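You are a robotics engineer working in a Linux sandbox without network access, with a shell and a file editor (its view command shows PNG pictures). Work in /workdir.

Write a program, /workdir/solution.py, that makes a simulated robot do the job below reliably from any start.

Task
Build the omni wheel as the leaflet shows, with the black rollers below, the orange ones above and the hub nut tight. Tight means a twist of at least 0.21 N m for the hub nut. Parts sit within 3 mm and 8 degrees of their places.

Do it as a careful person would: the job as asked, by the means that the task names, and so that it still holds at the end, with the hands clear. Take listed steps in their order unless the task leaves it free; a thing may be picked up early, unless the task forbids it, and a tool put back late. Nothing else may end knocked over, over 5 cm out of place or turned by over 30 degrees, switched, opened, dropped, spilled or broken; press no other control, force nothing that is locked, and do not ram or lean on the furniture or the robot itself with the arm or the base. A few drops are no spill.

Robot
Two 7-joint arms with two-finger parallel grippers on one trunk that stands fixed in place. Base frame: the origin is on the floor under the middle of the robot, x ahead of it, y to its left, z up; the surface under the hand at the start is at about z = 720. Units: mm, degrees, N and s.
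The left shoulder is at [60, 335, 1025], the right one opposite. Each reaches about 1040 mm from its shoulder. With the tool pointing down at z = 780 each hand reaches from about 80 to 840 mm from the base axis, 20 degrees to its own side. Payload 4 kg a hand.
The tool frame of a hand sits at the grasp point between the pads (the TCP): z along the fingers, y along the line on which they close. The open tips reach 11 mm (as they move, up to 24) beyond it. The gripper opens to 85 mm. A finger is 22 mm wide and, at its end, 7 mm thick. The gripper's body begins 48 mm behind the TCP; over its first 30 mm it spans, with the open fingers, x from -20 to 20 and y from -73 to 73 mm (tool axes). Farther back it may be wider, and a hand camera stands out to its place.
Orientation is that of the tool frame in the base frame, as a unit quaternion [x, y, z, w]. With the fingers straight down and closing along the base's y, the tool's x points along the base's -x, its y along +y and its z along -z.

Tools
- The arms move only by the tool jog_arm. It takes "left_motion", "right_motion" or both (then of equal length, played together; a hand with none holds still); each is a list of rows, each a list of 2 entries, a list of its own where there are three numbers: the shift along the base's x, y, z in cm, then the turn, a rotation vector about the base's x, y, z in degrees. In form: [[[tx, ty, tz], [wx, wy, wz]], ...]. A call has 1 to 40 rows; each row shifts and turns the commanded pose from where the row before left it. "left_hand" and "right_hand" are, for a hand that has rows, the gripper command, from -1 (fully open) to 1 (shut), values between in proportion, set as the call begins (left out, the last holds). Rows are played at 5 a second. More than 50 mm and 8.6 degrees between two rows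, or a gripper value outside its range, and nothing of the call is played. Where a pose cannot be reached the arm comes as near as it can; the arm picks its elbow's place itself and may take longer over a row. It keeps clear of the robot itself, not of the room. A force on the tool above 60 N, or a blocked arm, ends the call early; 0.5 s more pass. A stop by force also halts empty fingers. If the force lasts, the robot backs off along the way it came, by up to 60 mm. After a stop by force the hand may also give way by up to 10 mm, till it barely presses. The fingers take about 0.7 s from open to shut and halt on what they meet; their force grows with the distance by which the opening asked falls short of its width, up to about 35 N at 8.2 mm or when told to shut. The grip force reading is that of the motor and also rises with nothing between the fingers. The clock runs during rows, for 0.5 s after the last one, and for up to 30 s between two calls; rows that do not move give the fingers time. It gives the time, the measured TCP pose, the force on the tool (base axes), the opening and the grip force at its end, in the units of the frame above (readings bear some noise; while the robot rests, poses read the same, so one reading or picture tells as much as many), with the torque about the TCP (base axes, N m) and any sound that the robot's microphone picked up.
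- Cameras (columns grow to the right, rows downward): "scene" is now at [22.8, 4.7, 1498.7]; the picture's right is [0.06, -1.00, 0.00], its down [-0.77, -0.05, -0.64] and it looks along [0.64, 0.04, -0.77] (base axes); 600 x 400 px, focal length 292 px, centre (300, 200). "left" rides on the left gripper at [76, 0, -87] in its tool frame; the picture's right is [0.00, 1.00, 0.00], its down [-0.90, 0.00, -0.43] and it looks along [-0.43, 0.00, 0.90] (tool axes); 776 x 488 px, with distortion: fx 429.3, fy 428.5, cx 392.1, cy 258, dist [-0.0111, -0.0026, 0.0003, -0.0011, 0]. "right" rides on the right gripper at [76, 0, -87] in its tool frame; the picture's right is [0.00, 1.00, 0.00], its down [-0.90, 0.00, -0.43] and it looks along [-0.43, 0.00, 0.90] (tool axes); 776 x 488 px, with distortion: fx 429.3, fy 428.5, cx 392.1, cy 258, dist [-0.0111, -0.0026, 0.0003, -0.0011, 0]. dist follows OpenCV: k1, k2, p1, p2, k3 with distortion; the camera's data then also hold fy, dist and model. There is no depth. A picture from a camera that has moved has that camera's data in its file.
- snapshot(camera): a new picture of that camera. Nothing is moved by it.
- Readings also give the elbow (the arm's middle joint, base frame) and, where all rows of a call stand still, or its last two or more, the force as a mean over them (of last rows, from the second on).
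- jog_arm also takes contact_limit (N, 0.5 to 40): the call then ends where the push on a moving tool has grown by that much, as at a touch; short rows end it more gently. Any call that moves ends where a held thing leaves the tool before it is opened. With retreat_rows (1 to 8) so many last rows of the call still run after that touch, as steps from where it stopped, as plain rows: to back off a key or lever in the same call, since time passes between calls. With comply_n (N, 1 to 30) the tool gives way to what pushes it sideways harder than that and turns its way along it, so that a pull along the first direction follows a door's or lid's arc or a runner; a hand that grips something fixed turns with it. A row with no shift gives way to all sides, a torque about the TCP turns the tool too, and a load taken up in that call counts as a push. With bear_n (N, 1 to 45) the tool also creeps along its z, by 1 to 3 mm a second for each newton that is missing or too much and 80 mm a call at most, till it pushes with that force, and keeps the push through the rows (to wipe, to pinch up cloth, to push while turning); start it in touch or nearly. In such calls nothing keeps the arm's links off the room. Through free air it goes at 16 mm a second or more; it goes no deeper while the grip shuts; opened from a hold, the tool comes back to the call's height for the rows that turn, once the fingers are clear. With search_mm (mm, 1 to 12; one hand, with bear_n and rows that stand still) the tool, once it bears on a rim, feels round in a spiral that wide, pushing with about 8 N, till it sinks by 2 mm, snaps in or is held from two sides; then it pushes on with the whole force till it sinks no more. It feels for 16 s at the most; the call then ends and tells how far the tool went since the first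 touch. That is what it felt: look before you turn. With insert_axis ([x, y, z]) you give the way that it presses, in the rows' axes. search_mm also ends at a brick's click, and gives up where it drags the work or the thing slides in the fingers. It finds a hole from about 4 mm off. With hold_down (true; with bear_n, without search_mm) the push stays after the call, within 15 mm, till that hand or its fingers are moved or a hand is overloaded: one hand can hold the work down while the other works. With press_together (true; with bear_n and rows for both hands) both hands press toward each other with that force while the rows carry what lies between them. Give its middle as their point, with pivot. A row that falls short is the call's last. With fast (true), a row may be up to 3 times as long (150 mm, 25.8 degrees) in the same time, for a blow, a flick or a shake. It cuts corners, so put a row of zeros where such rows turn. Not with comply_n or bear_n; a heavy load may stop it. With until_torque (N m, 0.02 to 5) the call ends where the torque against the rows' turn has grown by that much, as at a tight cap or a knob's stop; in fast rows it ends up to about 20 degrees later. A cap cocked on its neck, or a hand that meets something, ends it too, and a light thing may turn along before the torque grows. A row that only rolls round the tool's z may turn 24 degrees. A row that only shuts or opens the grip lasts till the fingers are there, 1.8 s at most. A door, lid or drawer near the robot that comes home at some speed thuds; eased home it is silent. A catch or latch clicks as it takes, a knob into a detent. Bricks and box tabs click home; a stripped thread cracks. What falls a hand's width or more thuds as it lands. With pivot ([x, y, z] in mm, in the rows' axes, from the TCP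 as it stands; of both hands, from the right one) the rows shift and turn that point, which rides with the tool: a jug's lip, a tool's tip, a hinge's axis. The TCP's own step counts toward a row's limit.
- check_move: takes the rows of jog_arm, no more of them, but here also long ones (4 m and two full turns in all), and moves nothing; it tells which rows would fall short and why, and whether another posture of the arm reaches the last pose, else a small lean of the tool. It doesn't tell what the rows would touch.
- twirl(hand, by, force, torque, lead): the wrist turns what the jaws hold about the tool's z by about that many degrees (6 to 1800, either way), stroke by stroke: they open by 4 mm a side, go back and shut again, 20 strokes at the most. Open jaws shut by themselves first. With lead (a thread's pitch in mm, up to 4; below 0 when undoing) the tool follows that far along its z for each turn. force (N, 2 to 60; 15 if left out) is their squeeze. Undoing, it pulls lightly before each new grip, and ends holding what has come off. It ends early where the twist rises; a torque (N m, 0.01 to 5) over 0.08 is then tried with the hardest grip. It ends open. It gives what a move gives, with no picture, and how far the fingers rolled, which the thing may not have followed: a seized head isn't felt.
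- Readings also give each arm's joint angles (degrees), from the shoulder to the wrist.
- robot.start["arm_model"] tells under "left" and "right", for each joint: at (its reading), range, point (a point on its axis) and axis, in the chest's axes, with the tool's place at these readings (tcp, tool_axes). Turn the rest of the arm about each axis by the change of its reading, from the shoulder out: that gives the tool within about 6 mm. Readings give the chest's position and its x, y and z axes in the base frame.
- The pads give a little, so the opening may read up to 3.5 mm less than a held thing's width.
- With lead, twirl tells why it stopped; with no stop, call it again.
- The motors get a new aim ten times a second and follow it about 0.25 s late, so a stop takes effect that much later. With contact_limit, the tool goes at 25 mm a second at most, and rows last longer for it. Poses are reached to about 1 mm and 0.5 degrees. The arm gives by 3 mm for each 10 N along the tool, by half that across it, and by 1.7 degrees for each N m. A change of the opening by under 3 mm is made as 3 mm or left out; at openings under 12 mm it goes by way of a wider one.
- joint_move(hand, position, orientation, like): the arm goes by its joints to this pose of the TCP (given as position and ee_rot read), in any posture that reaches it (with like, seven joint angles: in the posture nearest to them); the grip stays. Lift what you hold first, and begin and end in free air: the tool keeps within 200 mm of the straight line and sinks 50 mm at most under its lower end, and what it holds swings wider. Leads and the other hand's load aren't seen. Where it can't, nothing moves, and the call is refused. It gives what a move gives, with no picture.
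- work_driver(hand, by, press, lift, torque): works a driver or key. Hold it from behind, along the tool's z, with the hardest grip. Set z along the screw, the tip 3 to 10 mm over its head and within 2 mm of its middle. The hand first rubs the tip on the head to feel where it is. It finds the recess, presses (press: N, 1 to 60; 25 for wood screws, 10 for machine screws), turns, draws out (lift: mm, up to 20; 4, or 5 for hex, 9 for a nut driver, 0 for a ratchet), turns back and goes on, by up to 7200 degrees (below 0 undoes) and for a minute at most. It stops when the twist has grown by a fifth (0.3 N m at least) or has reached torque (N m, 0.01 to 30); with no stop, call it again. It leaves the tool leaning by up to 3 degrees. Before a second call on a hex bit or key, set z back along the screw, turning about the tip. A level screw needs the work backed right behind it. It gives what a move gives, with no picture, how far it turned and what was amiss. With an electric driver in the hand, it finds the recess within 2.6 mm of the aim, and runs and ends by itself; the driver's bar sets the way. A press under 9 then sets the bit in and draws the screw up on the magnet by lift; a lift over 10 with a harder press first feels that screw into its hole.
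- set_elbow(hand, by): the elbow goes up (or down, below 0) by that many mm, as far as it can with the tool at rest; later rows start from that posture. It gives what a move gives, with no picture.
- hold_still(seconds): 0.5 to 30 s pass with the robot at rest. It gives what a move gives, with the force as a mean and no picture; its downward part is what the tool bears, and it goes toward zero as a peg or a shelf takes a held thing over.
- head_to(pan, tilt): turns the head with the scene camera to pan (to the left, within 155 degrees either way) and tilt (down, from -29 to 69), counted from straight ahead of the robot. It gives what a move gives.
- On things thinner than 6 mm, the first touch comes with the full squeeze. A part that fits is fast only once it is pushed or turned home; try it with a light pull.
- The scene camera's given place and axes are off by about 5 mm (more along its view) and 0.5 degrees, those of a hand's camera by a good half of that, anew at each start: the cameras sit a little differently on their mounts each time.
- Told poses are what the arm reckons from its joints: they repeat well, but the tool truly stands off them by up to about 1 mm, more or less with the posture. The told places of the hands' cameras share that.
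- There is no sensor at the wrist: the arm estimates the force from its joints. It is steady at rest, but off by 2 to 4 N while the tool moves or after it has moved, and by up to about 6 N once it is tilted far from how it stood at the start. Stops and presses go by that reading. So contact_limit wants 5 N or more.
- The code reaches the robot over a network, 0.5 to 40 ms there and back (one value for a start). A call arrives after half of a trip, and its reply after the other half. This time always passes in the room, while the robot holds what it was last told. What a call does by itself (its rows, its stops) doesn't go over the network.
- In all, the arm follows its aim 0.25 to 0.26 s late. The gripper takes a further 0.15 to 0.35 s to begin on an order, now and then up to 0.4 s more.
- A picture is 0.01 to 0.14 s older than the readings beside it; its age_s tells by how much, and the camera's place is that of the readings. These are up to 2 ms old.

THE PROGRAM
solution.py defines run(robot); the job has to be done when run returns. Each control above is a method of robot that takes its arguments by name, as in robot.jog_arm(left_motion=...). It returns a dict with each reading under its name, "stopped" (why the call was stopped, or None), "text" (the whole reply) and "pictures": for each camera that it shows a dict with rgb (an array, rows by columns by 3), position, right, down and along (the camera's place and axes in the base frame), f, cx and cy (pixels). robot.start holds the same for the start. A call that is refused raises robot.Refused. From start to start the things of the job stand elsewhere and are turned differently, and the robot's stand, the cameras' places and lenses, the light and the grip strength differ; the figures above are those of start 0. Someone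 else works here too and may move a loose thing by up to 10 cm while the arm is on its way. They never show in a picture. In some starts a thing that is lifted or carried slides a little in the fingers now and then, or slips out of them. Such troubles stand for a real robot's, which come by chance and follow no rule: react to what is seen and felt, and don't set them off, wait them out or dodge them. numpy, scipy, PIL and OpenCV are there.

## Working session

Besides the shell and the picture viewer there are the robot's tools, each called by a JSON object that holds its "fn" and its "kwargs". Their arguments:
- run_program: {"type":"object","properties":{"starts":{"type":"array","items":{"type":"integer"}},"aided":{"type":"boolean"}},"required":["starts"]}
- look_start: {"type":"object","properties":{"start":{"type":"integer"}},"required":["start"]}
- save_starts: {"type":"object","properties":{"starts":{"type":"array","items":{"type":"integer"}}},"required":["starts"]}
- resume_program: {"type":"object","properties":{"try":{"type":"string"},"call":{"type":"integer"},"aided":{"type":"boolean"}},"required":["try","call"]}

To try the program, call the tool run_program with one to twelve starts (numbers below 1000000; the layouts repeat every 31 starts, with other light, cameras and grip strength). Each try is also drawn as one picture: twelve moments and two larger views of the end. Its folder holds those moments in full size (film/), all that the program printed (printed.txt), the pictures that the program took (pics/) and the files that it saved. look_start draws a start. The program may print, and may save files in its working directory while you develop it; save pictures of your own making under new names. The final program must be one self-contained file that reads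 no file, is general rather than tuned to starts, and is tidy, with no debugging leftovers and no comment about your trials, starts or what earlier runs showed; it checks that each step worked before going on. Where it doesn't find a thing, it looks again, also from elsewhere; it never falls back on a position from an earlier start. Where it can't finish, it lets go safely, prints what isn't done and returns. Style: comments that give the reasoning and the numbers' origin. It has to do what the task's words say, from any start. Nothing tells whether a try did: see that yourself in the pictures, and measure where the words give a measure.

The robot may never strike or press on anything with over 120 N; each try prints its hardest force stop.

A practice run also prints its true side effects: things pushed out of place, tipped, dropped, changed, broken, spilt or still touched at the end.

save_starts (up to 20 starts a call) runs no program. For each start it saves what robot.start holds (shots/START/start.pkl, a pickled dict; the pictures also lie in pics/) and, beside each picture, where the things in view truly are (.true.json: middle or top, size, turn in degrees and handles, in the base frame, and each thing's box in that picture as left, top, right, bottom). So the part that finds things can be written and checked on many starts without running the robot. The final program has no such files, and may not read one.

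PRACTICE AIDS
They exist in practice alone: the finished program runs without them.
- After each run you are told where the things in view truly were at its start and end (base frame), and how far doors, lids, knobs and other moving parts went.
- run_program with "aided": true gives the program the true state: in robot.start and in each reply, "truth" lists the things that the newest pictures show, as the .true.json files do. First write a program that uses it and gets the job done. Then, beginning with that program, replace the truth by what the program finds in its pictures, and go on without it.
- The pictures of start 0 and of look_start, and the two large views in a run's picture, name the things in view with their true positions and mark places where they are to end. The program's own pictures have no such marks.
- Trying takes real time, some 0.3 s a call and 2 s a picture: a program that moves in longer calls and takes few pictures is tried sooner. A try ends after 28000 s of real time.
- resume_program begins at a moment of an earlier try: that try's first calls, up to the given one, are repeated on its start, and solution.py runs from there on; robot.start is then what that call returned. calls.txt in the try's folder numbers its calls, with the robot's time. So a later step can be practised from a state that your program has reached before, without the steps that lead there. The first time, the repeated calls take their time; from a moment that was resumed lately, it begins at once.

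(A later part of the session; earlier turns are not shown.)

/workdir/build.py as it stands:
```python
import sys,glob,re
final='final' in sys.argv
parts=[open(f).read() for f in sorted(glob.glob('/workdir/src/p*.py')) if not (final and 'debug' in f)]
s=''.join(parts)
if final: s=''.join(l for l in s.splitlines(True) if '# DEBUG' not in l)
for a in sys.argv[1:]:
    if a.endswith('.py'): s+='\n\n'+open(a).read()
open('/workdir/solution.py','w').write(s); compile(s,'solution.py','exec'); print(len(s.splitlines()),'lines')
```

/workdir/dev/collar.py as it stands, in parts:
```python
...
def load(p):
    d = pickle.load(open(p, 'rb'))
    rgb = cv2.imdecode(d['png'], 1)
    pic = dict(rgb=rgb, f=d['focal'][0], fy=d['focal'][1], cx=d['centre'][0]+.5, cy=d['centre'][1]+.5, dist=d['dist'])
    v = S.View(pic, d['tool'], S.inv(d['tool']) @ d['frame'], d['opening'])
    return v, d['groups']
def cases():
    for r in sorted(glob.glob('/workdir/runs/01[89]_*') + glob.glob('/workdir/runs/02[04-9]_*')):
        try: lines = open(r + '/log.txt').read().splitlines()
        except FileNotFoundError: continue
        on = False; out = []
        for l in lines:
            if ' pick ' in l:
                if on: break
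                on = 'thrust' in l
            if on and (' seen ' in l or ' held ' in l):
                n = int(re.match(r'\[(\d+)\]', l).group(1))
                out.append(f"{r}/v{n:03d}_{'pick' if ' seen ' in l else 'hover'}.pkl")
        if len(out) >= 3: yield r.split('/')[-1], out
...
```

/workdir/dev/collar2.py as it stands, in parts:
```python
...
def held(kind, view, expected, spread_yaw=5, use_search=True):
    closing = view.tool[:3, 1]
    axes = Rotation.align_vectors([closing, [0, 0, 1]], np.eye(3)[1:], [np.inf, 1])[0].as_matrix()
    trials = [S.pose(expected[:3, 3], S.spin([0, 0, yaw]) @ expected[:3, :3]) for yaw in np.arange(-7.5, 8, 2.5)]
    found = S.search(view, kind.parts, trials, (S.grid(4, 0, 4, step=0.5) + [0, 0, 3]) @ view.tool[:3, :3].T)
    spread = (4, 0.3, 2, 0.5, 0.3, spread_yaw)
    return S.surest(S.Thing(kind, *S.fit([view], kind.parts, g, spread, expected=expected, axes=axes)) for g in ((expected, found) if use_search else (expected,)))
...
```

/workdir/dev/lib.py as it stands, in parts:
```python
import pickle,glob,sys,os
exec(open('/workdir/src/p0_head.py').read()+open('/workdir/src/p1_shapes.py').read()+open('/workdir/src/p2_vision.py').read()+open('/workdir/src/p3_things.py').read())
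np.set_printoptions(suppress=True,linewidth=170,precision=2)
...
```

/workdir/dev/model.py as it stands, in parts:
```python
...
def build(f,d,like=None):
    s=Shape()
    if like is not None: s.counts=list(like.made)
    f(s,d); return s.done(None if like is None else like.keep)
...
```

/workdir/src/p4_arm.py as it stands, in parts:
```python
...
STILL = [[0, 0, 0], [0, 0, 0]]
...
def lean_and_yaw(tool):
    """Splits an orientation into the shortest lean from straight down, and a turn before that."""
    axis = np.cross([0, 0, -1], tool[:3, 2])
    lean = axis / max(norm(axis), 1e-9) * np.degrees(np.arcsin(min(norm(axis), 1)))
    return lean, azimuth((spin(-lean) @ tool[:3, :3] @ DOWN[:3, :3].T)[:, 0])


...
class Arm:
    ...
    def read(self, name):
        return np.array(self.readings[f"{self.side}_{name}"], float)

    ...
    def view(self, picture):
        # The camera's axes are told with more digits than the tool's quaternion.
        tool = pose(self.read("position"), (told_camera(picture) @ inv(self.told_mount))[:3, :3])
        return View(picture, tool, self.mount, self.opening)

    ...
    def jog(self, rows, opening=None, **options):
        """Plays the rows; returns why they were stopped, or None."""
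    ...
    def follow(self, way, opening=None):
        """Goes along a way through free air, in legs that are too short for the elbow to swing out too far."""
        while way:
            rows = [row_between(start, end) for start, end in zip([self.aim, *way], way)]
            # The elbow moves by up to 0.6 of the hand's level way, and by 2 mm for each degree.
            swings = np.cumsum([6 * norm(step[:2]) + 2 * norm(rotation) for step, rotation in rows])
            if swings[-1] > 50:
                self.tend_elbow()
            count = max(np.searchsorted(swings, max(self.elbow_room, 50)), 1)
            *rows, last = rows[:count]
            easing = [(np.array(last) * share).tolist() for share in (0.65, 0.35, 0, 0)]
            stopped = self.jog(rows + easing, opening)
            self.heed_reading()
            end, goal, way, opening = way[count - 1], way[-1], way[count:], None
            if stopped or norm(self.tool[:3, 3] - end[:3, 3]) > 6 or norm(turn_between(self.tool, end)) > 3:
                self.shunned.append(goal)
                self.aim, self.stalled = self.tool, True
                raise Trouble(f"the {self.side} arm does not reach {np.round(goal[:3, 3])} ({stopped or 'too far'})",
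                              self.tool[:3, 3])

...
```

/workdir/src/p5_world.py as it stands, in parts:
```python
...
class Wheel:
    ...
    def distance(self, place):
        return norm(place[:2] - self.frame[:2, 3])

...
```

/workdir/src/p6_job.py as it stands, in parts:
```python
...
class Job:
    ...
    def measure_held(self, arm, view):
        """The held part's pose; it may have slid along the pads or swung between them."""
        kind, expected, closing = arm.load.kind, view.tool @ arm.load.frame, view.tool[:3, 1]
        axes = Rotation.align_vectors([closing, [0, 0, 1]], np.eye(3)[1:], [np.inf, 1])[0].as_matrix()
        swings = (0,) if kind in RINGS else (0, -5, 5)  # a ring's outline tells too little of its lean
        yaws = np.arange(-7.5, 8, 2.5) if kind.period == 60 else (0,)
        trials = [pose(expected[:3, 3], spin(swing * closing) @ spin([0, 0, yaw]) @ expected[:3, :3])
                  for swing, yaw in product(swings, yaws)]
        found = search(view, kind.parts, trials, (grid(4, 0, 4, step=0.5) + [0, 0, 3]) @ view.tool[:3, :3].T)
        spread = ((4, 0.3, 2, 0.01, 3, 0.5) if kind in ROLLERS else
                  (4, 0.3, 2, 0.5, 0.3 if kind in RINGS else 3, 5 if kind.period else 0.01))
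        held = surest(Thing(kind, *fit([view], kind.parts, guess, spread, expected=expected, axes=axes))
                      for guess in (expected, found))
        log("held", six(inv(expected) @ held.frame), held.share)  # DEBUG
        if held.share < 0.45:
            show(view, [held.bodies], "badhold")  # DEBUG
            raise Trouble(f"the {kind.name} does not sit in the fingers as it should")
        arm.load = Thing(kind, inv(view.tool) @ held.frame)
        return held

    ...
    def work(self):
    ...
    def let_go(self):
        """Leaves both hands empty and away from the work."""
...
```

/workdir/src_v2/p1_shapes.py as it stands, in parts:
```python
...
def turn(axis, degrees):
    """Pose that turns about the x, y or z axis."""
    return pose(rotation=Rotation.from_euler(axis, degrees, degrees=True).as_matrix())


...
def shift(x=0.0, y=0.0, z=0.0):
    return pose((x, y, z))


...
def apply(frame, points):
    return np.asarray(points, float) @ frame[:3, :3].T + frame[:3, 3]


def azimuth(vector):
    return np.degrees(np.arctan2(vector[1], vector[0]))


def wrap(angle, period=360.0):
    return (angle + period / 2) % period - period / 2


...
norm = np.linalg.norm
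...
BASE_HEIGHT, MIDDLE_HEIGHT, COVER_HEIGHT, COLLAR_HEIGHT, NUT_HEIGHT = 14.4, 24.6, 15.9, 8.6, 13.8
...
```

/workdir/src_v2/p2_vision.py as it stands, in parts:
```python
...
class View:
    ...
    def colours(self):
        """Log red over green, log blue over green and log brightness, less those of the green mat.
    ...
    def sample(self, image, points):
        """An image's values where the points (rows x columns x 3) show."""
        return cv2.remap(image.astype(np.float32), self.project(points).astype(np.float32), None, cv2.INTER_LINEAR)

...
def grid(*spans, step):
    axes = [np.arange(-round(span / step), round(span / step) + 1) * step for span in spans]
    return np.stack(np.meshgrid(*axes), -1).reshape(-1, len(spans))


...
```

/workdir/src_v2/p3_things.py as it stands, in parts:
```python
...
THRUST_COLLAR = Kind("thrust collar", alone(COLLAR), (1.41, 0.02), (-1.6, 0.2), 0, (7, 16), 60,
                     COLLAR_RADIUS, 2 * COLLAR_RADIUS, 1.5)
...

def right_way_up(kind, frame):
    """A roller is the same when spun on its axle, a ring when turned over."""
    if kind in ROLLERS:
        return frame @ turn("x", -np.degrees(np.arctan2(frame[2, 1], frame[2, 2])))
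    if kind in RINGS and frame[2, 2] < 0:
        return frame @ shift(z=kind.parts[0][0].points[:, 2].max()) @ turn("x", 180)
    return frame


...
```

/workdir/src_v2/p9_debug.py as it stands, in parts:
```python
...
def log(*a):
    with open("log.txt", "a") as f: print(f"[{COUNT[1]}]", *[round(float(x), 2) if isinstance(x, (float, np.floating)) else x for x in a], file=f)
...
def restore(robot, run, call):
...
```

```bash
cd /workdir && cat > dev/collar3.py <<'EOF'
import sys
sys.path.insert(0, '/workdir/dev')
from collar import *
data = [(name, [load(f) for f in files[:3]]) for name, files in cases()]
def yaw(view, frame, img, power, blur):
    plan = S.apply(frame, S.grid(10, 10, 0, step=0.25) + [0, 0, S.COLLAR_HEIGHT]).reshape(81, 81, 3)
    im = view.sample(img, plan)
    if blur: im = cv2.GaussianBlur(im, (0, 0), blur)
    s = cv2.Scharr(im, -1, 1, 0) + 1j * cv2.Scharr(im, -1, 0, 1)
    m = (abs(s) ** power * np.exp(6j * np.angle(s))).sum()
    return S.azimuth(frame[:, 0]) + np.angle(m, deg=True) / 6, abs(m) / (abs(s) ** power).sum()
imgs = dict(log=lambda v: v.colours[..., 0], diff=lambda v: v.smooth[..., 0] - v.smooth[..., 1],
            clip=lambda v: np.clip(v.colours[..., 0], 0.5, 1.3))
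for key, fn in imgs.items():
  for power, blur in [(2, 0), (2, 1.5), (3, 1), (4, 1)]:
    rows = []
    for name, vs in data:
        ys = [yaw(v, g[0][0], fn(v), power, blur) for v, g in vs]
        rel = [y[0] - S.lean_and_yaw(v.tool)[1] for y, (v, g) in zip(ys, vs)]
        rows.append([S.wrap(ys[0][0], 60), S.wrap(rel[1] - rel[0], 60), S.wrap(rel[2] - rel[1], 60), *[y[1] for y in ys]])
    rows = np.array(rows)
    print(key, power, blur, 'median', np.median(abs(rows[:, :3]), 0), 'max', abs(rows[:, :3]).max(0), 'coh', rows[:, 3:].min(0))
    if (power, blur) == (3, 1): print(rows[:, :3].T.round(1))
EOF
python3 dev/collar3.py
```

```text
log 2 0 median [0.33 1.69 1.08] max [1.63 7.95 3.02] coh [0.33 0.44 0.22]
log 2 1.5 median [0.29 1.48 1.11] max [1.21 7.85 2.76] coh [0.48 0.51 0.25]
log 3 1 median [0.52 1.68 0.87] max [2.   7.94 3.06] coh [0.49 0.53 0.32]
[[-1.3 -0.3 -0.  -0.   0.9 -0.8  0.5 -0.5 -0.1 -1.6  0.4  1.1 -0.5  0.4  2.   0.2 -1.   1.1  0.4 -0.2  0.6 -0.9  0.7  0.1 -0.9]
 [-4.5  7.9 -1.7 -0.5  4.3 -2.6  2.8  1.7  1.   0.7 -1.  -1.6 -2.2  1.6 -3.1  0.2  3.2 -2.2  1.1  0.5 -2.5  0.7 -0.4  2.8  1.6]
 [ 0.8 -0.3  1.   0.5 -3.1 -1.7 -1.9 -1.8 -2.3  1.6 -0.9 -0.7 -0.8  0.3  0.6 -0.9 -1.3 -0.2 -0.3 -1.2  0.2  1.4 -0.8 -0.4 -1.6]]
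log 4 1 median [0.79 1.85 0.91] max [2.75 7.99 3.13] coh [0.51 0.55 0.37]
diff 2 0 median [0.25 1.17 0.25] max [1.54 5.91 1.08] coh [0.65 0.57 0.58]
diff 2 1.5 median [0.24 1.18 0.32] max [1.71 5.61 1.35] coh [0.65 0.51 0.51]
diff 3 1 median [0.29 1.44 0.37] max [1.76 5.5  1.34] coh [0.69 0.62 0.65]
[[-0.  -0.1 -0.7  0.4 -0.4  0.3  0.   0.5  0.  -0.3  0.3 -0.1 -0.  -0.   1.8  0.  -0.3  0.9 -0.2 -0.   0.9 -0.4 -0.1 -0.2 -1. ]
 [-5.2  5.5 -0.9 -2.2  3.8 -4.   2.2 -0.7  0.2 -1.  -1.1 -0.9 -1.1  1.2 -3.8 -0.3  3.  -3.6  1.   1.  -3.9  1.9 -0.   1.6  1.4]
 [ 0.   1.3  0.4  0.9 -0.5 -0.2 -0.5 -0.1  0.1  0.8 -0.2  0.9 -0.6  0.3  0.5 -0.1 -0.4  0.   0.1 -0.4  0.4 -0.3  0.2 -0.  -0.4]]
diff 4 1 median [0.28 1.43 0.38] max [1.87 5.42 1.42] coh [0.71 0.67 0.7 ]
clip 2 0 median [0.33 1.57 1.39] max [1.25 7.74 2.91] coh [0.46 0.51 0.24]
clip 2 1.5 median [0.33 1.62 1.41] max [1.28 7.73 3.21] coh [0.55 0.54 0.24]
clip 3 1 median [0.56 1.59 1.22] max [1.59 7.78 2.78] coh [0.56 0.56 0.32]
[[-1.1  0.  -0.6  0.   0.6 -0.7  0.5 -0.3 -0.1 -1.3  0.6  0.6 -0.3  0.1  1.6 -0.  -0.9  1.2  0.   0.1  0.6 -0.6  0.6  0.5 -0.5]
 [-4.8  7.8 -1.5 -1.2  4.3 -3.1  2.4  1.5  1.1 -0.  -1.6 -1.6 -2.1  1.5 -2.8  0.1  3.2 -2.3  1.2  0.  -2.4  0.9 -0.3  2.5  1.3]
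 [ 0.7 -1.5  2.4  1.7 -2.4 -1.6 -1.2 -2.  -2.8  1.8 -1.1  0.9 -0.8  1.1  0.6 -0.6 -1.5  0.   0.4 -0.9  0.4  1.3 -1.  -1.4 -1.5]]
clip 4 1 median [0.64 1.84 1.2 ] max [1.9  7.78 2.47] coh [0.59 0.56 0.41]
```

```bash
cd /workdir && python3 - <<'EOF'
import re
p='src/p3_things.py'; s=open(p).read()
s=s.replace('''def right_way_up(kind, frame):''','''def true_collar(view, frame):
    """Corrects the collar's turn by the directions in which its red ends at the six walls of its hole.

    The hole is too small for the places of its edges to tell that to better than some degrees.
    """
    plan = apply(frame, grid(10, 10, 0, step=0.25) + [0, 0, COLLAR_HEIGHT]).reshape(81, 81, 3)
    red = view.sample(view.smooth[..., 0] - view.smooth[..., 1], plan)
    slopes = cv2.Scharr(red, -1, 1, 0) + 1j * cv2.Scharr(red, -1, 0, 1)
    return frame @ turn("z", np.angle((abs(slopes) ** 2 * np.exp(6j * np.angle(slopes))).sum(), deg=True) / 6)


def right_way_up(kind, frame):''')
open(p,'w').write(s)
p='src/p6_job.py'; s=open(p).read()
s=s.replace('''                      for guess in (expected, found))
        log("held"''','''                      for guess in (expected, found))
        if kind is THRUST_COLLAR:
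            held.frame = true_collar(view, held.frame)
        log("held"''')
open(p,'w').write(s)
p='src/p4_arm.py'; s=open(p).read()
s=s.replace('''in legs that are too short for the elbow to swing out too far."""''','''in legs that are too short for the elbow to swing far."""''')
s=s.replace('''np.searchsorted(swings, max(self.elbow_room, 50))''','''np.searchsorted(swings, np.clip(self.elbow_room, 50, 250))''')
open(p,'w').write(s)
EOF
python3 build.py; cat res.sh; python3 dev/stats.py 024; grep -h twirl runs/024*/trace.txt | cut -c1-110,230-400 | head -50
```

```text
1869 lines
#!/bin/bash
# res.sh RUN CALL [extra python lines file]
cd /workdir
printf 'def run(robot):\n    job = restore(robot, "%s", %s)\n    %s\n' "$1" "$2" "${3:-job.work()}" > dev/resume.py
python3 build.py dev/resume.py
024_start14 mount [0.98, 0.99] seen min 0.67 held min 0.63 wheel min 0.64 slot min 0.57 off [0.7  0.78 0.13 0.01 2.82 2.49] shaft min 0.75
    roller tries 12 short [0.96 0.58 0.32 0.29 0.17] entered [-0.65, -1.19, 0.15] seat [0.15, 0.51, 0.05] nut [4.73] [' F 5.21', ' F 2.76', ' F 0.29', ' T 0.28', ' T 0.33'] put 2 home 0 trouble 0
024_start16 mount [0.98, 0.99] seen min 0.67 held min 0.63 wheel min 0.63 slot min 0.60 off [0.94 0.81 0.09 0.02 2.42 2.47] shaft min 0.76
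    roller tries 13 short [ 8.44  0.53  0.44  0.12 -0.08] entered [-0.33, 0.65, -1.33] seat [0.57, 0.35, -0.13] nut [4.17] [' F 5.31', ' F 2.95', ' F 0.55', ' F 0.44', ' F 0.46', ' T 0.5', ' T 0.48'] put 2 home 0 trouble 1
024_start17 mount [0.96, 0.98] seen min 0.67 held min 0.67 wheel min 0.62 slot min 0.51 off [0.77 0.69 0.1  0.02 1.38 2.78] shaft min 0.73
    roller tries 12 short [ 0.8   0.52  0.29  0.1  -0.11] entered [-0.96, -0.16, -0.42] seat [0.54, 0.84, 0.88] nut [4.45] [' F 5.12', ' F 2.78', ' F 0.6', ' T 0.47', ' T 0.53'] put 1 home 0 trouble 1
024_start42 mount [0.93, 0.98] seen min 0.68 held min 0.63 wheel min 0.63 slot min 0.59 off [0.53 0.56 0.55 0.04 4.15 2.61] shaft min 0.73
    roller tries 12 short [0.94 0.77 0.41 0.23 0.18] entered [0.7, -0.36, -0.6] seat [0.9, 0.84, -0.3] nut [4.22] [' F 5.51', ' F 3.13', ' F 0.4', ' T 0.33', ' T -0.05'] put 0 home 1 trouble 3
024_start46 mount [0.94, 0.99] seen min 0.63 held min 0.69 wheel min 0.69 slot min 0.62 off [0.62 0.7  0.11 0.01 2.28 3.3 ] shaft min 0.72
    roller tries 12 short [1.   0.87 0.45 0.26 0.2 ] entered [0.57, -0.49, 1.24] seat [0.77, 0.71, 1.64] nut [4.71] [' F 5.34', ' F 2.78', ' F 0.3', ' T 0.17', ' T 0.23'] put 2 home 0 trouble 0
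024_start9 mount [0.95, 0.97] seen min 0.61 held min 0.65 wheel min 0.66 slot min 0.61 off [1.04 0.84 0.12 0.01 3.34 2.99] shaft min 0.68
    roller tries 12 short [0.93 0.71 0.37 0.35 0.21] entered [-0.35, -0.49, 1.83, 0.35] seat [0.75, 0.91, 1.35] nut [4.82] [' F 5.34', ' F 2.83', ' F 0.33', ' F 0.42', ' F 0.49', ' T 0.44', ' T 0.38'] put 3 home 0 trouble 1
319 l twirl  {'hand': 'left', 'by': 720, 'force': 15, 'torque': 0.38, 'lead': 1.25} t 681.4 [642.2  90.6 839.6[ 407  273 1256]  720.0 
322 l twirl  {'hand': 'left', 'by': 720, 'force': 15, 'torque': 0.38, 'lead': 1.25} t 744.3 [642.2  89.9 836.4[ 406  266 1255]  720.0 
325 l twirl  {'hand': 'left', 'by': 720, 'force': 15, 'torque': 0.38, 'lead': 1.25} t 807.3 [642.6  90.1 833.9[ 409  264 1250]  720.0 
328 l twirl  {'hand': 'left', 'by': np.float64(284.78945097018004), 'force': 15, 'torque': 0.38, 'lead': 1.25}el [ 641   16   67 -101] E [ 405  265 1256] the twist at the wrist rose to the torque asked for 49.0 
331 l twirl  {'hand': 'left', 'by': np.float64(281.5432992771748), 'force': 15, 'torque': 0.38, 'lead': 1.25} l [ 642   16   67 -107] E [ 407  267 1255] the twist at the wrist rose to the torque asked for 2.0 
345 r twirl  {'hand': 'right', 'by': 720, 'force': 15, 'torque': 0.38, 'lead': 1.25} t 736.8 [ 641.6 -110.7  8-211 1280]  720.0 
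348 r twirl  {'hand': 'right', 'by': 720, 'force': 15, 'torque': 0.38, 'lead': 1.25} t 800.6 [ 642.  -110.   8[ 372 -206 1278]  720.0 
351 r twirl  {'hand': 'right', 'by': 720, 'force': 15, 'torque': 0.38, 'lead': 1.25} t 865.5 [ 642.1 -110.1  8[ 373 -206 1277]  720.0 
354 r twirl  {'hand': 'right', 'by': np.float64(359.04114004828443), 'force': 15, 'torque': 0.38, 'lead': 1.25del [635 -16  66 -88] E [ 365 -182 1275] it turns too hard, or the strokes slip, at about 0.34 N m 198.0 
357 r twirl  {'hand': 'right', 'by': np.float64(327.5241660839238), 'force': 15, 'torque': 0.33, 'lead': 1.25}model [634 -16  66 -83] E [ 367 -188 1275]  328.0 
360 r twirl  {'hand': 'right', 'by': np.float64(333.57324464114936), 'force': 15, 'torque': 0.28, 'lead': 1.25 model [635 -16  66 -91] E [ 364 -181 1274] the twist at the wrist rose to the torque asked for 2.0 
363 r twirl  {'hand': 'right', 'by': np.float64(345.410195740973), 'force': 15, 'torque': 0.28, 'lead': 1.25} odel [ 636  -16   67 -116] E [ 361 -168 1270] the twist at the wrist rose to the torque asked for 23.0 
320 r twirl  {'hand': 'right', 'by': 720, 'force': 15, 'torque': 0.38, 'lead': 1.25} t 694.2 [642.4  -9.9 837.6] E [ 368 -136 1235]  720.0 
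323 r twirl  {'hand': 'right', 'by': 720, 'force': 15, 'torque': 0.38, 'lead': 1.25} t 757.5 [642.  -10.4 835.-116] E [ 367 -133 1235]  720.0 
326 r twirl  {'hand': 'right', 'by': 720, 'force': 15, 'torque': 0.38, 'lead': 1.25} t 820.3 [642.3  -9.4 834.-117] E [ 368 -127 1227]  720.0 
329 r twirl  {'hand': 'right', 'by': np.float64(371.36494652473266), 'force': 15, 'torque': 0.38, 'lead': 1.25del [ 677  -15   74 -101] E [ 368 -135 1235] the twist at the wrist rose to the torque asked for 34.0 
332 r twirl  {'hand': 'right', 'by': np.float64(335.2271310050892), 'force': 15, 'torque': 0.38, 'lead': 1.25}09] model [ 676  -15   74 -124] E [ 363 -126 1233] the twist at the wrist rose to the torque asked for 17.0 
324 r twirl  {'hand': 'right', 'by': 720, 'force': 15, 'torque': 0.38, 'lead': 1.25} t 748.5 [592.7 -59.4 838. [ 331 -145 1288]  720.0 
327 r twirl  {'hand': 'right', 'by': 720, 'force': 15, 'torque': 0.38, 'lead': 1.25} t 812.7 [592.9 -59.3 835. [ 326 -139 1289]  720.0 
330 r twirl  {'hand': 'right', 'by': 720, 'force': 15, 'torque': 0.38, 'lead': 1.25} t 875.6 [592.  -59.9 834. [ 324 -142 1293]  720.0 
333 r twirl  {'hand': 'right', 'by': np.float64(315.08024902585385), 'force': 15, 'torque': 0.38, 'lead': 1.25117] model [ 611  -16   63 -143] E [ 320 -126 1285] the twist at the wrist rose to the torque asked for 11.0 
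336 r twirl  {'hand': 'right', 'by': np.float64(294.5891799050187), 'force': 15, 'torque': 0.38, 'lead': 1.25}57] model [610 -17  62 171] E [ 309  -99 1273] the twist at the wrist rose to the torque asked for 31.0 
329 r twirl  {'hand': 'right', 'by': 720, 'force': 15, 'torque': 0.38, 'lead': 1.25} t 710.5 [ 591.7 -110.5  8[ 325 -166 1308]  720.0 
332 r twirl  {'hand': 'right', 'by': 720, 'force': 15, 'torque': 0.38, 'lead': 1.25} t 774.0 [ 591.2 -109.6  8[ 333 -185 1310]  720.0 
335 r twirl  {'hand': 'right', 'by': 720, 'force': 15, 'torque': 0.38, 'lead': 1.25} t 837.3 [ 591.9 -109.9  8[ 338 -185 1306]  720.0 
338 r twirl  {'hand': 'right', 'by': np.float64(287.6779635270177), 'force': 15, 'torque': 0.38, 'lead': 1.25}model [ 588  -17   59 -118] E [ 325 -160 1304] the twist at the wrist rose to the torque asked for 32.0 
341 r twirl  {'hand': 'right', 'by': np.float64(248.5369715818124), 'force': 15, 'torque': 0.38, 'lead': 1.25} -112] model [ 589  -17   60 -141] E [ 321 -145 1298] the twist at the wrist rose to the torque asked for 11.0 
352 l twirl  {'hand': 'left', 'by': 720, 'force': 15, 'torque': 0.38, 'lead': 1.25} t 755.6 [641.3  89.7 838.7[ 407  278 1256]  720.0 
355 l twirl  {'hand': 'left', 'by': 720, 'force': 15, 'torque': 0.38, 'lead': 1.25} t 818.4 [641.9  89.8 835.807  266 1254]  720.0 
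358 l twirl  {'hand': 'left', 'by': 720, 'force': 15, 'torque': 0.38, 'lead': 1.25} t 880.7 [642.4  89.6 833.5[ 408  266 1253]  720.0 
361 l twirl  {'hand': 'left', 'by': np.float64(296.13302346980345), 'force': 15, 'torque': 0.38, 'lead': 1.25}el [641  16  67 -44] E [ 391  236 1267]  296.0 
364 l twirl  {'hand': 'left', 'by': np.float64(320.0262836892616), 'force': 15, 'torque': 0.33, 'lead': 1.25}  15  68  -3] E [ 383  215 1268]  320.0 
367 l twirl  {'hand': 'left', 'by': np.float64(341.00747452457654), 'force': 15, 'torque': 0.28, 'lead': 1.25}4  16  68 -10] E [ 384  215 1267] the twist at the wrist rose to the torque asked for 175.0 
370 l twirl  {'hand': 'left', 'by': np.float64(327.4069829600412), 'force': 15, 'torque': 0.28, 'lead': 1.25} [642  16  68 -38] E [ 390  232 1267] the twist at the wrist rose to the torque asked for 23.0 
```

```bash
cd /workdir && grep -H "TROUBLE" runs/01[89]_*/log.txt runs/02[04]_*/log.txt | sed 's/runs\///; s/\/log.txt//'; grep -H "left the tool" runs/01[89]_*/trace.txt runs/02[04]_*/trace.txt | cut -c1-150 | sed 's/runs\///; s/\/trace.txt//'; cat dev/resume.py; ls runs | tr '\n' ' '
```

```text
018_start1:[123] TROUBLE the left arm does not reach [ 510. -136.  799.] (too far)
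018_start4:[51] TROUBLE the black roller is no longer where it was
019_start0:[251] TROUBLE the cover plate is no longer where it was
019_start2:[95] TROUBLE the middle plate is no longer where it was
019_start3:[23] TROUBLE the black roller is no longer where it was
019_start6:[73] TROUBLE the black roller does not go into its slot
019_start7:[61] TROUBLE the black roller is no longer where it was
019_start7:[155] TROUBLE the orange roller lies otherwise than it did
020_start14:[55] TROUBLE the right arm does not reach [ 330. -500.  940.] (stopped in row 22 (right hand): the arm was blocked (upper arm on something outside); the commanded pose is now the measured one)
020_start15:[39] TROUBLE the black roller is no longer where it was
020_start16:[42] TROUBLE the black roller slipped out of the fingers
020_start16:[157] TROUBLE the orange roller slipped out of the fingers
020_start16:[261] TROUBLE the cover plate does not go down to its seat
020_start16:[370] TROUBLE the hub nut does not get tight
020_start17:[68] TROUBLE the black roller slipped out of the fingers
020_start17:[86] TROUBLE the right arm does not reach [ 330. -500.  939.] (stopped in row 28 (right hand): the arm was blocked (upper arm on something outside); the commanded pose is now the measured one)
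020_start9:[2] TROUBLE the left arm does not reach [ 639.  283. 1009.] (too far)
020_start9:[8] TROUBLE the left arm does not reach [ 601.  219. 1009.] (too far)
020_start9:[14] TROUBLE the left arm does not reach [ 679.  292. 1009.] (too far)
020_start9:[20] TROUBLE the left arm does not reach [ 639.  155. 1009.] (too far)
020_start9:[26] TROUBLE the left arm does not reach [ 674.  220. 1020.] (too far)
020_start9:[32] TROUBLE the left arm does not reach [ 612.  178. 1009.] (too far)
020_start9:[38] TROUBLE the left arm does not reach [ 613.  259. 1009.] (too far)
020_start9:[44] TROUBLE the left arm does not reach [ 677.  221. 1020.] (too far)
020_start9:[50] TROUBLE the left arm does not reach [ 679.  219. 1020.] (too far)
020_start9:[56] TROUBLE the left arm does not reach [ 674.  219. 1020.] (too far)
020_start9:[62] TROUBLE the left arm does not reach [ 675.  214. 1020.] (too far)
020_start9:[68] TROUBLE the left arm does not reach [ 619.  180. 1011.] (too far)
020_start9:[74] TROUBLE the left arm does not reach [ 643.  279. 1011.] (too far)
020_start9:[80] TROUBLE the left arm does not reach [ 644.  158. 1011.] (too far)
024_start16:[90] TROUBLE the black roller is no longer where it was
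024_start17:[32] TROUBLE the black roller is no longer where it was
024_start42:[110] TROUBLE the left arm does not reach [588. -67. 877.] (too far)
024_start42:[146] TROUBLE the orange roller slipped out of the fingers
024_start42:[235] TROUBLE the orange roller is no longer where it was
024_start9:[294] TROUBLE the thrust collar does not go down to its seat
020_start16:42 r jog_arm 4 {} t 99.0 [637.8 -67.6 785.7] F [0.7 2.9 2.8] M [-0.33  0.16  0.  ] o 0.0 ff 12.0 J [ 32  50  -5  94  71  29
020_start16:157 r jog_arm 27 {} t 356.4 [ 570.9 -285.1  814. ] F [ 0.4 -0.3 -1. ] M [ 0.06 -0.11 -0.02] o 0.0 ff 17.4 J [-15  78 -66  4
020_start17:68 r jog_arm 24 {} t 141.9 [558.6 173.3 815.9] F [-2.8 -1.5  0.9] M [ 0.24 -0.1   0.  ] o 0.0 ff 23.7 J [ 45  58 -24  70  6
024_start42:146 l jog_arm 27 {} t 334.9 [ 526.  -177.9  815.7] F [ 0.9 -0.1  0.3] M [-0.17  0.04 -0.21] o 0.0 ff 23.1 J [ 60  53   3  7
def run(robot):
    job = restore(robot, "020_start16", 241)
    arm = job.arms[1]; arm.width = 600; arm.aim = arm.tool; arm.load = None
    print(arm.tool[:3, 3], arm.read("wrist_force"))
    print(arm.lower(813.5, pace=0.3, limit=12, wiggle=1.2), arm.read("wrist_force"), arm.readings["stopped"])
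002_start1 004_start0 005_start1 006_start5 007_start3 007_start8 008_start0 009_start0 010_start0 011_start0 012_start0 013_start0 014_start0 014_start2 014_start4 014_start6 015_start1 015_start2 016_start1 017_start1 017_start4 018_start1 018_start4 019_start0 019_start2 019_start3 019_start5 019_start6 019_start7 020_start10 020_start11 020_start12 020_start13 020_start14 020_start15 020_start16 020_start17 020_start18 020_start19 020_start8 020_start9 021_start9 022_start17 023_start16 024_start14 024_start16 024_start17 024_start42 024_start46 024_start9 
```

```bash
cd /workdir && for r in 024_start14 024_start17 024_start46 024_start42; do echo $r; grep " pick " runs/$r/log.txt | awk '{printf "%s%s-%s/%s ", $1, $3, $5, $NF}'; echo; ls runs/$r/state* | sed 's/.*state//; s/.pkl//' | sort -n | tr '\n' ' '; echo; done
cat > dev/inj.py <<'EOF'
# fault injection for resumes; SCEN is prepended by dev/mk.sh
def inject_drop(job, offset, kind=None):
    real = job.carry
    def carry(arm, target):
        if job.wheel.distance(apply(target, arm.load.place)) > 60:
            return real(arm, target)
        job.carry = real
        real(arm, shift(*offset) @ target)
        log("INJECT drop", offset)
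        arm.call("jog_arm", **{f"{arm.side}_motion": [STILL] * 3, f"{arm.side}_hand": float(1 - (arm.opening + 14) / 42.5)})
        arm.jog([STILL] * 3, opening=0)
    job.carry = carry
def run(robot):
    import pickle, glob
    for (name, call), (what, more) in SCEN.items():
        d = pickle.load(open(glob.glob(f"/workdir/runs/{name}/state{call}.pkl")[0], "rb"))["readings"]
        if all(np.allclose(d[k], robot.start[k], atol=0.3) for k in ("left_position", "right_position")):
            break
    else:
        raise SystemExit("no scenario")
    job = restore(robot, name, call)
    goal = job.wheel.count + more
    Job.done = property(lambda self: self.wheel.count >= goal or self.wheel.next_kind is None)
    exec(what, globals(), dict(job=job))
    job.work()
    job.let_go()
    print("count", job.wheel.count, "of", goal, "stuck", job.stuck)
EOF
cat > dev/mk.sh <<'EOF'
#!/bin/bash
cd /workdir; (echo "SCEN = {$1}"; cat dev/inj.py) > dev/resume.py; python3 build.py dev/resume.py
EOF
chmod +x dev/mk.sh
```

```text
024_start14
[14]black-right/330 [29]black-right/210 [44]black-right/90 [63]black-left/270 [80]black-left/150 [102]black-left/None [111]black-left/30 [129]middle-left/None [152]orange-left/180 [168]orange-left/0 [185]orange-left/120 [199]orange-left/300 [212]orange-left/60 [226]orange-right/240 [245]cover-right/None [272]thrust-left/None [294]hub-left/None [304]hub-left/None 
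0 29 44 63 80 102 111 129 152 168 185 199 212 226 245 272 294 304 318 
024_start17
[14]black-right/90 [30]black-right/210 [34]black-right/330 [59]black-right/210 [76]black-right/270 [98]black-right/150 [111]black-left/30 [136]middle-left/None [153]orange-left/180 [170]orange-left/300 [188]orange-left/0 [202]orange-left/120 [216]orange-left/60 [232]orange-right/240 [249]cover-right/None [269]thrust-left/None [293]hub-right/None [306]hub-right/None 
0 30 32 59 76 98 111 136 153 170 188 202 216 232 249 269 293 306 319 
024_start46
[15]black-right/30 [36]black-right/210 [53]black-right/330 [68]black-right/90 [82]black-left/150 [102]black-left/270 [120]middle-left/None [139]orange-left/0 [155]orange-left/120 [172]orange-left/180 [190]orange-right/60 [217]orange-right/None [226]orange-right/240 [243]orange-right/None [252]orange-right/300 [266]cover-right/None [285]thrust-left/None [308]hub-right/None 
0 36 53 68 82 102 120 139 155 172 190 217 226 243 252 266 285 308 328 
024_start42
[11]black-right/210 [30]black-right/90 [45]black-right/330 [60]black-right/30 [74]black-left/150 [95]black-left/270 [119]middle-left/None [139]orange-left/0 [148]orange-left/0 [162]orange-left/120 [176]orange-left/300 [196]orange-left/180 [212]orange-right/60 [233]orange-right/None [237]orange-right/240 [254]cover-right/None [277]thrust-left/None [303]hub-right/None 
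0 30 45 60 74 95 110 139 146 162 176 196 212 233 235 254 277 303 323 
```

```bash
cd /workdir && dev/mk.sh '("024_start17",249):("inject_drop(job,(0,0,0))",1), ("024_start46",120):("inject_drop(job,(-25,10,0))",1), ("024_start42",303):("inject_drop(job,(-12,8,0))",1), ("024_start14",272):("inject_drop(job,(-10,-6,0))",1)'
```

```text
1899 lines
```

{"fn": "resume_program", "kwargs": {"try": "024_start17", "call": 249}}

```text
start 17: the program crashed; ended at 507 s after 0 calls; force stops 0; side effects: none; picture: runs/025_start17/film.png
truly, at the start (base frame, mm): black roller middle [565.0, 115.0, 750.0], turned -90.0 degrees; black roller middle [565.0, 175.0, 750.0], turned -90.0 degrees; black roller middle [565.0, 235.0, 750.0], turned -90.0 degrees; black roller middle [637.0, 115.0, 750.0], turned -90.0 degrees; black roller middle [637.0, 175.0, 750.0], turned -90.0 degrees; black roller middle [637.0, 235.0, 750.0], turned -90.0 degrees; orange roller middle [565.0, -135.0, 750.0], turned -90.0 degrees; orange roller middle [565.0, -195.0, 750.0], turned -90.0 degrees; orange roller middle [565.0, -255.0, 750.0], turned -90.0 degrees; orange roller middle [637.0, -135.0, 750.0], turned -90.0 degrees; orange roller middle [637.0, -195.0, 750.0], turned -90.0 degrees; orange roller middle [637.0, -255.0, 750.0], turned -90.0 degrees; middle plate middle [747.0, 170.0, 752.0], turned -90.0 degrees; cover plate middle [747.0, -190.0, 748.0], turned -90.0 degrees; thrust collar middle [762.0, 38.0, 744.0], turned -90.0 degrees; hub nut middle [762.0, -58.0, 747.0], turned -90.0 degrees
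truly, at the end (base frame, mm): black roller middle [642.0, 30.0, 751.0], turned -90.0 degrees; black roller middle [642.0, -50.0, 751.0], turned -90.0 degrees; black roller middle [607.0, -30.0, 751.0], turned 29.0 degrees; black roller middle [676.0, -30.0, 751.0], turned -30.0 degrees; black roller middle [607.0, 10.0, 751.0], turned -30.0 degrees; black roller middle [677.0, 10.0, 751.0], turned -150.0 degrees; orange roller middle [661.0, -45.0, 776.0], turned -61.0 degrees; orange roller middle [622.0, 25.0, 776.0], turned -61.0 degrees; orange roller middle [662.0, 24.0, 776.0], turned -121.0 degrees; orange roller middle [602.0, -10.0, 776.0], turned 179.0 degrees; orange roller middle [681.0, -10.0, 776.0], turned 179.0 degrees; orange roller middle [621.0, -44.0, 776.0], turned -120.0 degrees; middle plate middle [642.0, -10.0, 767.0], turned -91.0 degrees; cover plate middle [747.0, -190.0, 748.0], turned -90.0 degrees; thrust collar middle [762.0, 38.0, 744.0], turned -90.0 degrees; hub nut middle [762.0, -58.0, 747.0], turned -90.0 degrees
Traceback (most recent call last):
  File "solution.py", line 1897, in run
    job.work()
    ~~~~~~~~^^
  File "solution.py", line 1770, in work
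    checkpoint(self)  # DEBUG
    ~~~~~~~~~~^^^^^^
  File "solution.py", line 1858, in checkpoint
    pickle.dump(d, open(f"state{COUNT[1]}.pkl", "wb"))
    ~~~~~~~~~~~^^^^^^^^^^^^^^^^^^^^^^^^^^^^^^^^^^^^^^^
AttributeError: Can't get local object 'inject_drop.<locals>.carry'
```

{"fn": "resume_program", "kwargs": {"try": "024_start46", "call": 120}}

```text
start 46: the program crashed; ended at 249 s after 0 calls; force stops 0; side effects: none; picture: runs/026_start46/film.png
truly, at the start (base frame, mm): black roller middle [515.0, 15.0, 750.0], turned -90.0 degrees; black roller middle [515.0, 75.0, 750.0], turned -90.0 degrees; black roller middle [515.0, 135.0, 750.0], turned -90.0 degrees; black roller middle [587.0, 15.0, 750.0], turned -90.0 degrees; black roller middle [587.0, 75.0, 750.0], turned -90.0 degrees; black roller middle [587.0, 135.0, 750.0], turned -90.0 degrees; orange roller middle [515.0, -235.0, 750.0], turned -90.0 degrees; orange roller middle [515.0, -295.0, 750.0], turned -90.0 degrees; orange roller middle [515.0, -355.0, 750.0], turned -90.0 degrees; orange roller middle [587.0, -235.0, 750.0], turned -90.0 degrees; orange roller middle [587.0, -295.0, 750.0], turned -90.0 degrees; orange roller middle [587.0, -355.0, 750.0], turned -90.0 degrees; middle plate middle [697.0, 70.0, 752.0], turned -90.0 degrees; cover plate middle [697.0, -290.0, 748.0], turned -90.0 degrees; thrust collar middle [712.0, -62.0, 744.0], turned -90.0 degrees; hub nut middle [712.0, -158.0, 747.0], turned -90.0 degrees
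truly, at the end (base frame, mm): black roller middle [557.0, -90.0, 751.0], turned 150.0 degrees; black roller middle [558.0, -131.0, 751.0], turned 30.0 degrees; black roller middle [627.0, -130.0, 751.0], turned -30.0 degrees; black roller middle [592.0, -150.0, 751.0], turned -89.0 degrees; black roller middle [626.0, -90.0, 751.0], turned -150.0 degrees; black roller middle [592.0, -70.0, 751.0], turned -90.0 degrees; orange roller middle [515.0, -235.0, 750.0], turned -90.0 degrees; orange roller middle [515.0, -295.0, 750.0], turned -90.0 degrees; orange roller middle [515.0, -355.0, 750.0], turned -90.0 degrees; orange roller middle [587.0, -235.0, 750.0], turned -90.0 degrees; orange roller middle [587.0, -295.0, 750.0], turned -90.0 degrees; orange roller middle [587.0, -355.0, 750.0], turned -90.0 degrees; middle plate middle [697.0, 70.0, 752.0], turned -90.0 degrees; cover plate middle [697.0, -290.0, 748.0], turned -90.0 degrees; thrust collar middle [712.0, -62.0, 744.0], turned -90.0 degrees; hub nut middle [712.0, -158.0, 747.0], turned -90.0 degrees
Traceback (most recent call last):
  File "solution.py", line 1897, in run
    job.work()
    ~~~~~~~~^^
  File "solution.py", line 1770, in work
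    checkpoint(self)  # DEBUG
    ~~~~~~~~~~^^^^^^
  File "solution.py", line 1858, in checkpoint
    pickle.dump(d, open(f"state{COUNT[1]}.pkl", "wb"))
    ~~~~~~~~~~~^^^^^^^^^^^^^^^^^^^^^^^^^^^^^^^^^^^^^^^
AttributeError: Can't get local object 'inject_drop.<locals>.carry'
```

{"fn": "resume_program", "kwargs": {"try": "024_start42", "call": 303}}

```text
start 42: the program crashed; ended at 653 s after 0 calls; force stops 0; side effects: none; picture: runs/027_start42/film.png
truly, at the start (base frame, mm): black roller middle [515.0, 65.0, 750.0], turned -90.0 degrees; black roller middle [515.0, 125.0, 750.0], turned -90.0 degrees; black roller middle [515.0, 185.0, 750.0], turned -90.0 degrees; black roller middle [587.0, 65.0, 750.0], turned -90.0 degrees; black roller middle [587.0, 125.0, 750.0], turned -90.0 degrees; black roller middle [587.0, 185.0, 750.0], turned -90.0 degrees; orange roller middle [515.0, -185.0, 750.0], turned -90.0 degrees; orange roller middle [515.0, -245.0, 750.0], turned -90.0 degrees; orange roller middle [515.0, -305.0, 750.0], turned -90.0 degrees; orange roller middle [587.0, -185.0, 750.0], turned -90.0 degrees; orange roller middle [587.0, -245.0, 750.0], turned -90.0 degrees; orange roller middle [587.0, -305.0, 750.0], turned -90.0 degrees; middle plate middle [697.0, 120.0, 752.0], turned -90.0 degrees; cover plate middle [697.0, -240.0, 748.0], turned -90.0 degrees; thrust collar middle [712.0, -12.0, 744.0], turned -90.0 degrees; hub nut middle [712.0, -108.0, 747.0], turned -90.0 degrees
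truly, at the end (base frame, mm): black roller middle [592.0, -101.0, 751.0], turned -90.0 degrees; black roller middle [558.0, -80.0, 751.0], turned 30.0 degrees; black roller middle [558.0, -40.0, 751.0], turned 150.0 degrees; orange roller middle [612.0, -95.0, 776.0], turned -60.0 degrees; orange roller middle [573.0, -26.0, 776.0], turned -60.0 degrees; orange roller middle [612.0, -26.0, 776.0], turned 60.0 degrees; orange roller middle [632.0, -60.0, 776.0], turned -179.0 degrees; orange roller middle [553.0, -60.0, 776.0], turned 179.0 degrees; orange roller middle [572.0, -95.0, 776.0], turned -120.0 degrees; middle plate middle [592.0, -60.0, 767.0], turned -90.0 degrees; cover plate middle [592.0, -60.0, 788.0], turned -91.0 degrees; thrust collar middle [592.0, -60.0, 800.0], turned -90.0 degrees; hub nut middle [712.0, -108.0, 747.0], turned -90.0 degrees; spindle plate middle [592.0, -60.0, 777.0], turned -90.0 degrees; green work board middle [627.0, -60.0, 733.0], turned -90.0 degrees; wheel leaflet middle [894.0, -60.0, 853.0], turned -90.0 degrees
Traceback (most recent call last):
  File "solution.py", line 1897, in run
    job.work()
    ~~~~~~~~^^
  File "solution.py", line 1770, in work
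    checkpoint(self)  # DEBUG
    ~~~~~~~~~~^^^^^^
  File "solution.py", line 1858, in checkpoint
    pickle.dump(d, open(f"state{COUNT[1]}.pkl", "wb"))
    ~~~~~~~~~~~^^^^^^^^^^^^^^^^^^^^^^^^^^^^^^^^^^^^^^^
AttributeError: Can't get local object 'inject_drop.<locals>.carry'
```

{"fn": "resume_program", "kwargs": {"try": "024_start14", "call": 272}}

```text
start 14: the program crashed; ended at 544 s after 0 calls; force stops 0; side effects: none; picture: runs/028_start14/film.png
truly, at the start (base frame, mm): black roller middle [565.0, 215.0, 750.0], turned -90.0 degrees; black roller middle [565.0, 275.0, 750.0], turned -90.0 degrees; black roller middle [565.0, 335.0, 750.0], turned -90.0 degrees; black roller middle [637.0, 215.0, 750.0], turned -90.0 degrees; black roller middle [637.0, 275.0, 750.0], turned -90.0 degrees; black roller middle [637.0, 335.0, 750.0], turned -90.0 degrees; orange roller middle [565.0, -35.0, 750.0], turned -90.0 degrees; orange roller middle [565.0, -95.0, 750.0], turned -90.0 degrees; orange roller middle [565.0, -155.0, 750.0], turned -90.0 degrees; orange roller middle [637.0, -35.0, 750.0], turned -90.0 degrees; orange roller middle [637.0, -95.0, 750.0], turned -90.0 degrees; orange roller middle [637.0, -155.0, 750.0], turned -90.0 degrees; middle plate middle [747.0, 270.0, 752.0], turned -90.0 degrees; cover plate middle [747.0, -90.0, 748.0], turned -90.0 degrees; thrust collar middle [762.0, 138.0, 744.0], turned -90.0 degrees; hub nut middle [762.0, 42.0, 747.0], turned -90.0 degrees
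truly, at the end (base frame, mm): black roller middle [677.0, 70.0, 751.0], turned -30.0 degrees; black roller middle [642.0, 130.0, 751.0], turned -90.0 degrees; black roller middle [607.0, 111.0, 751.0], turned -31.0 degrees; black roller middle [608.0, 71.0, 751.0], turned 30.0 degrees; black roller middle [642.0, 50.0, 751.0], turned -90.0 degrees; black roller middle [677.0, 110.0, 751.0], turned 30.0 degrees; orange roller middle [622.0, 56.0, 776.0], turned -121.0 degrees; orange roller middle [622.0, 125.0, 776.0], turned -61.0 degrees; orange roller middle [662.0, 56.0, 776.0], turned -61.0 degrees; orange roller middle [662.0, 125.0, 776.0], turned -121.0 degrees; orange roller middle [602.0, 91.0, 776.0], turned 180.0 degrees; orange roller middle [682.0, 90.0, 776.0], turned 180.0 degrees; middle plate middle [642.0, 90.0, 767.0], turned -91.0 degrees; cover plate middle [642.0, 90.0, 788.0], turned -90.0 degrees; thrust collar middle [762.0, 138.0, 744.0], turned -90.0 degrees; hub nut middle [762.0, 42.0, 747.0], turned -90.0 degrees
no scenario
```

```bash
cd /workdir && cat > dev/inj.py <<'EOF'
# fault injection for resumes; SCEN is prepended by dev/mk.sh
def drop(job, offset, near=60):
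    real = Job.carry
    def carry(self, arm, target):
        if job.wheel.distance(apply(target, arm.load.place)) > near:
            return real(self, arm, target)
        Job.carry = real
        real(self, arm, shift(*offset) @ target)
        log("INJECT drop", offset)
        arm.call("jog_arm", **{f"{arm.side}_motion": [STILL] * 3, f"{arm.side}_hand": float(1 - (arm.opening + 14) / 42.5)})
        arm.jog([STILL] * 3, opening=0)
    Job.carry = carry
def run(robot):
    import pickle, glob
    def far(key):
        d = pickle.load(open(f"/workdir/runs/{key[0]}/state{key[1]}.pkl", "rb"))["readings"]
        return sum(norm(np.array(d[k]) - robot.start[k]) for k in ("left_position", "right_position", "left_joint angles", "right_joint angles"))
    name, call = key = min(SCEN, key=far)
    what, more = SCEN[key]
    print("scenario", key, what, round(far(key), 1))
    job = restore(robot, name, call)
    goal = job.wheel.count + more
    Job.done = property(lambda self: self.wheel.count >= goal or self.wheel.next_kind is None)
    exec(what, globals(), dict(job=job))
    job.work()
    job.let_go()
    print("count", job.wheel.count, "of", goal, "stuck", job.stuck)
EOF
dev/mk.sh '("024_start17",249):("drop(job,(0,0,0))",1), ("024_start46",120):("drop(job,(-25,10,0))",1), ("024_start42",303):("drop(job,(-12,8,0))",1), ("024_start14",272):("drop(job,(-10,-6,0))",1)'
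```

```text
1899 lines
```

{"fn": "resume_program", "kwargs": {"try": "024_start14", "call": 272}}

```text
start 14: the program ran to its end; ended at 661 s after 55 calls; force stops 0; side effects: none; picture: runs/029_start14/film.png
truly, at the start (base frame, mm): black roller middle [565.0, 215.0, 750.0], turned -90.0 degrees; black roller middle [565.0, 275.0, 750.0], turned -90.0 degrees; black roller middle [565.0, 335.0, 750.0], turned -90.0 degrees; black roller middle [637.0, 215.0, 750.0], turned -90.0 degrees; black roller middle [637.0, 275.0, 750.0], turned -90.0 degrees; black roller middle [637.0, 335.0, 750.0], turned -90.0 degrees; orange roller middle [565.0, -35.0, 750.0], turned -90.0 degrees; orange roller middle [565.0, -95.0, 750.0], turned -90.0 degrees; orange roller middle [565.0, -155.0, 750.0], turned -90.0 degrees; orange roller middle [637.0, -35.0, 750.0], turned -90.0 degrees; orange roller middle [637.0, -95.0, 750.0], turned -90.0 degrees; orange roller middle [637.0, -155.0, 750.0], turned -90.0 degrees; middle plate middle [747.0, 270.0, 752.0], turned -90.0 degrees; cover plate middle [747.0, -90.0, 748.0], turned -90.0 degrees; thrust collar middle [762.0, 138.0, 744.0], turned -90.0 degrees; hub nut middle [762.0, 42.0, 747.0], turned -90.0 degrees
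truly, at the end (base frame, mm): black roller middle [642.0, 130.0, 751.0], turned -90.0 degrees; black roller middle [607.0, 111.0, 751.0], turned -31.0 degrees; black roller middle [608.0, 71.0, 751.0], turned 30.0 degrees; black roller middle [677.0, 110.0, 751.0], turned 30.0 degrees; orange roller middle [622.0, 56.0, 776.0], turned -121.0 degrees; orange roller middle [622.0, 125.0, 776.0], turned -61.0 degrees; orange roller middle [662.0, 56.0, 776.0], turned -61.0 degrees; orange roller middle [662.0, 125.0, 776.0], turned -121.0 degrees; orange roller middle [602.0, 90.0, 776.0], turned 179.0 degrees; orange roller middle [682.0, 90.0, 776.0], turned 180.0 degrees; middle plate middle [642.0, 90.0, 767.0], turned -91.0 degrees; cover plate middle [642.0, 90.0, 788.0], turned -90.0 degrees; thrust collar middle [642.0, 90.0, 800.0], turned -89.0 degrees; hub nut middle [762.0, 42.0, 747.0], turned -90.0 degrees
scenario ('024_start14', 272) drop(job,(-10,-6,0)) 0.5
Trying again: the thrust collar slipped out of the fingers.
count 15 of 15 stuck 0
```

```bash
cd /workdir && cat runs/029_start14/log.txt | cut -c1-150
```

```text
[272] pick thrust collar left 0.02 [761.71 139.19 739.47   0.    -0.     0.79] None
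[278] seen [761.95 138.58 739.68   0.01   0.02  -0.92] 0.88
[281] gripped 31.9 [ 0.31  0.2  -0.63  0.01  0.18  0.31]
[281] carry [1.07 0.33 0.08]
[283] INJECT drop (-10, -6, 0)
[285] TROUBLE the thrust collar slipped out of the fingers
[290] wheel [642.07  91.18 739.68  -0.01   0.06  -0.16] 0.73
[290] wheel [641.44  89.98 739.14  -0.04  -0.06  -0.1 ] 0.76
[290] pick thrust collar left 0.0 [560.67  63.11 739.48   0.36  -0.02  49.54] None
[293] seen [560.67  63.38 738.87  -0.01   0.02  50.  ] 0.88
[296] gripped 31.9 [ 0.45 -0.16 -1.13 -0.16  0.09  0.3 ]
[296] put down 0.05 [543.31  60.71 740.38   0.     0.    50.26]
[296] carry [1.04 0.25 0.04]
[305] wheel [641.34  90.18 739.38   0.08  -0.01  -0.09] 0.76
[305] wheel [642.91  91.07 739.16   0.06  -0.49  -0.19] 0.78
[305] pick thrust collar left 0.05 [544.41  61.6  739.71  -0.    -0.01  49.8 ] None
[308] seen [543.03  60.75 738.83   0.     0.    49.62] 0.87
[311] gripped 30.8 [ 0.15 -0.14 -1.54  0.14 -0.   -0.27]
[311] carry [1.05 0.05 0.05]
[314] held [ 0.8  -0.25  0.19  0.04  0.   -6.56] 0.84
[314] wheel [641.58  90.56 739.4    0.11   0.02  -0.18] 0.77
[317] held [-0.01 -0.09 -0.14  0.06 -0.02 -0.01] 0.85
[317] wheel [641.56  90.47 739.51  -0.1    0.01  -0.23] 0.82
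[320] entered 0.37 [ 0.15 -0.51 -4.63] [ 0.9 -0.6  0.2]
[321] lowered 0.57 [ 1.3 -1.5  0.7]
[325] wheel [641.59  89.73 739.17  -0.08   0.15  -0.17] 0.8
[325]    shaft thrust collar [-0.   -0.02 56.21  0.25 -0.11 -0.01] 0.96 0.84
```

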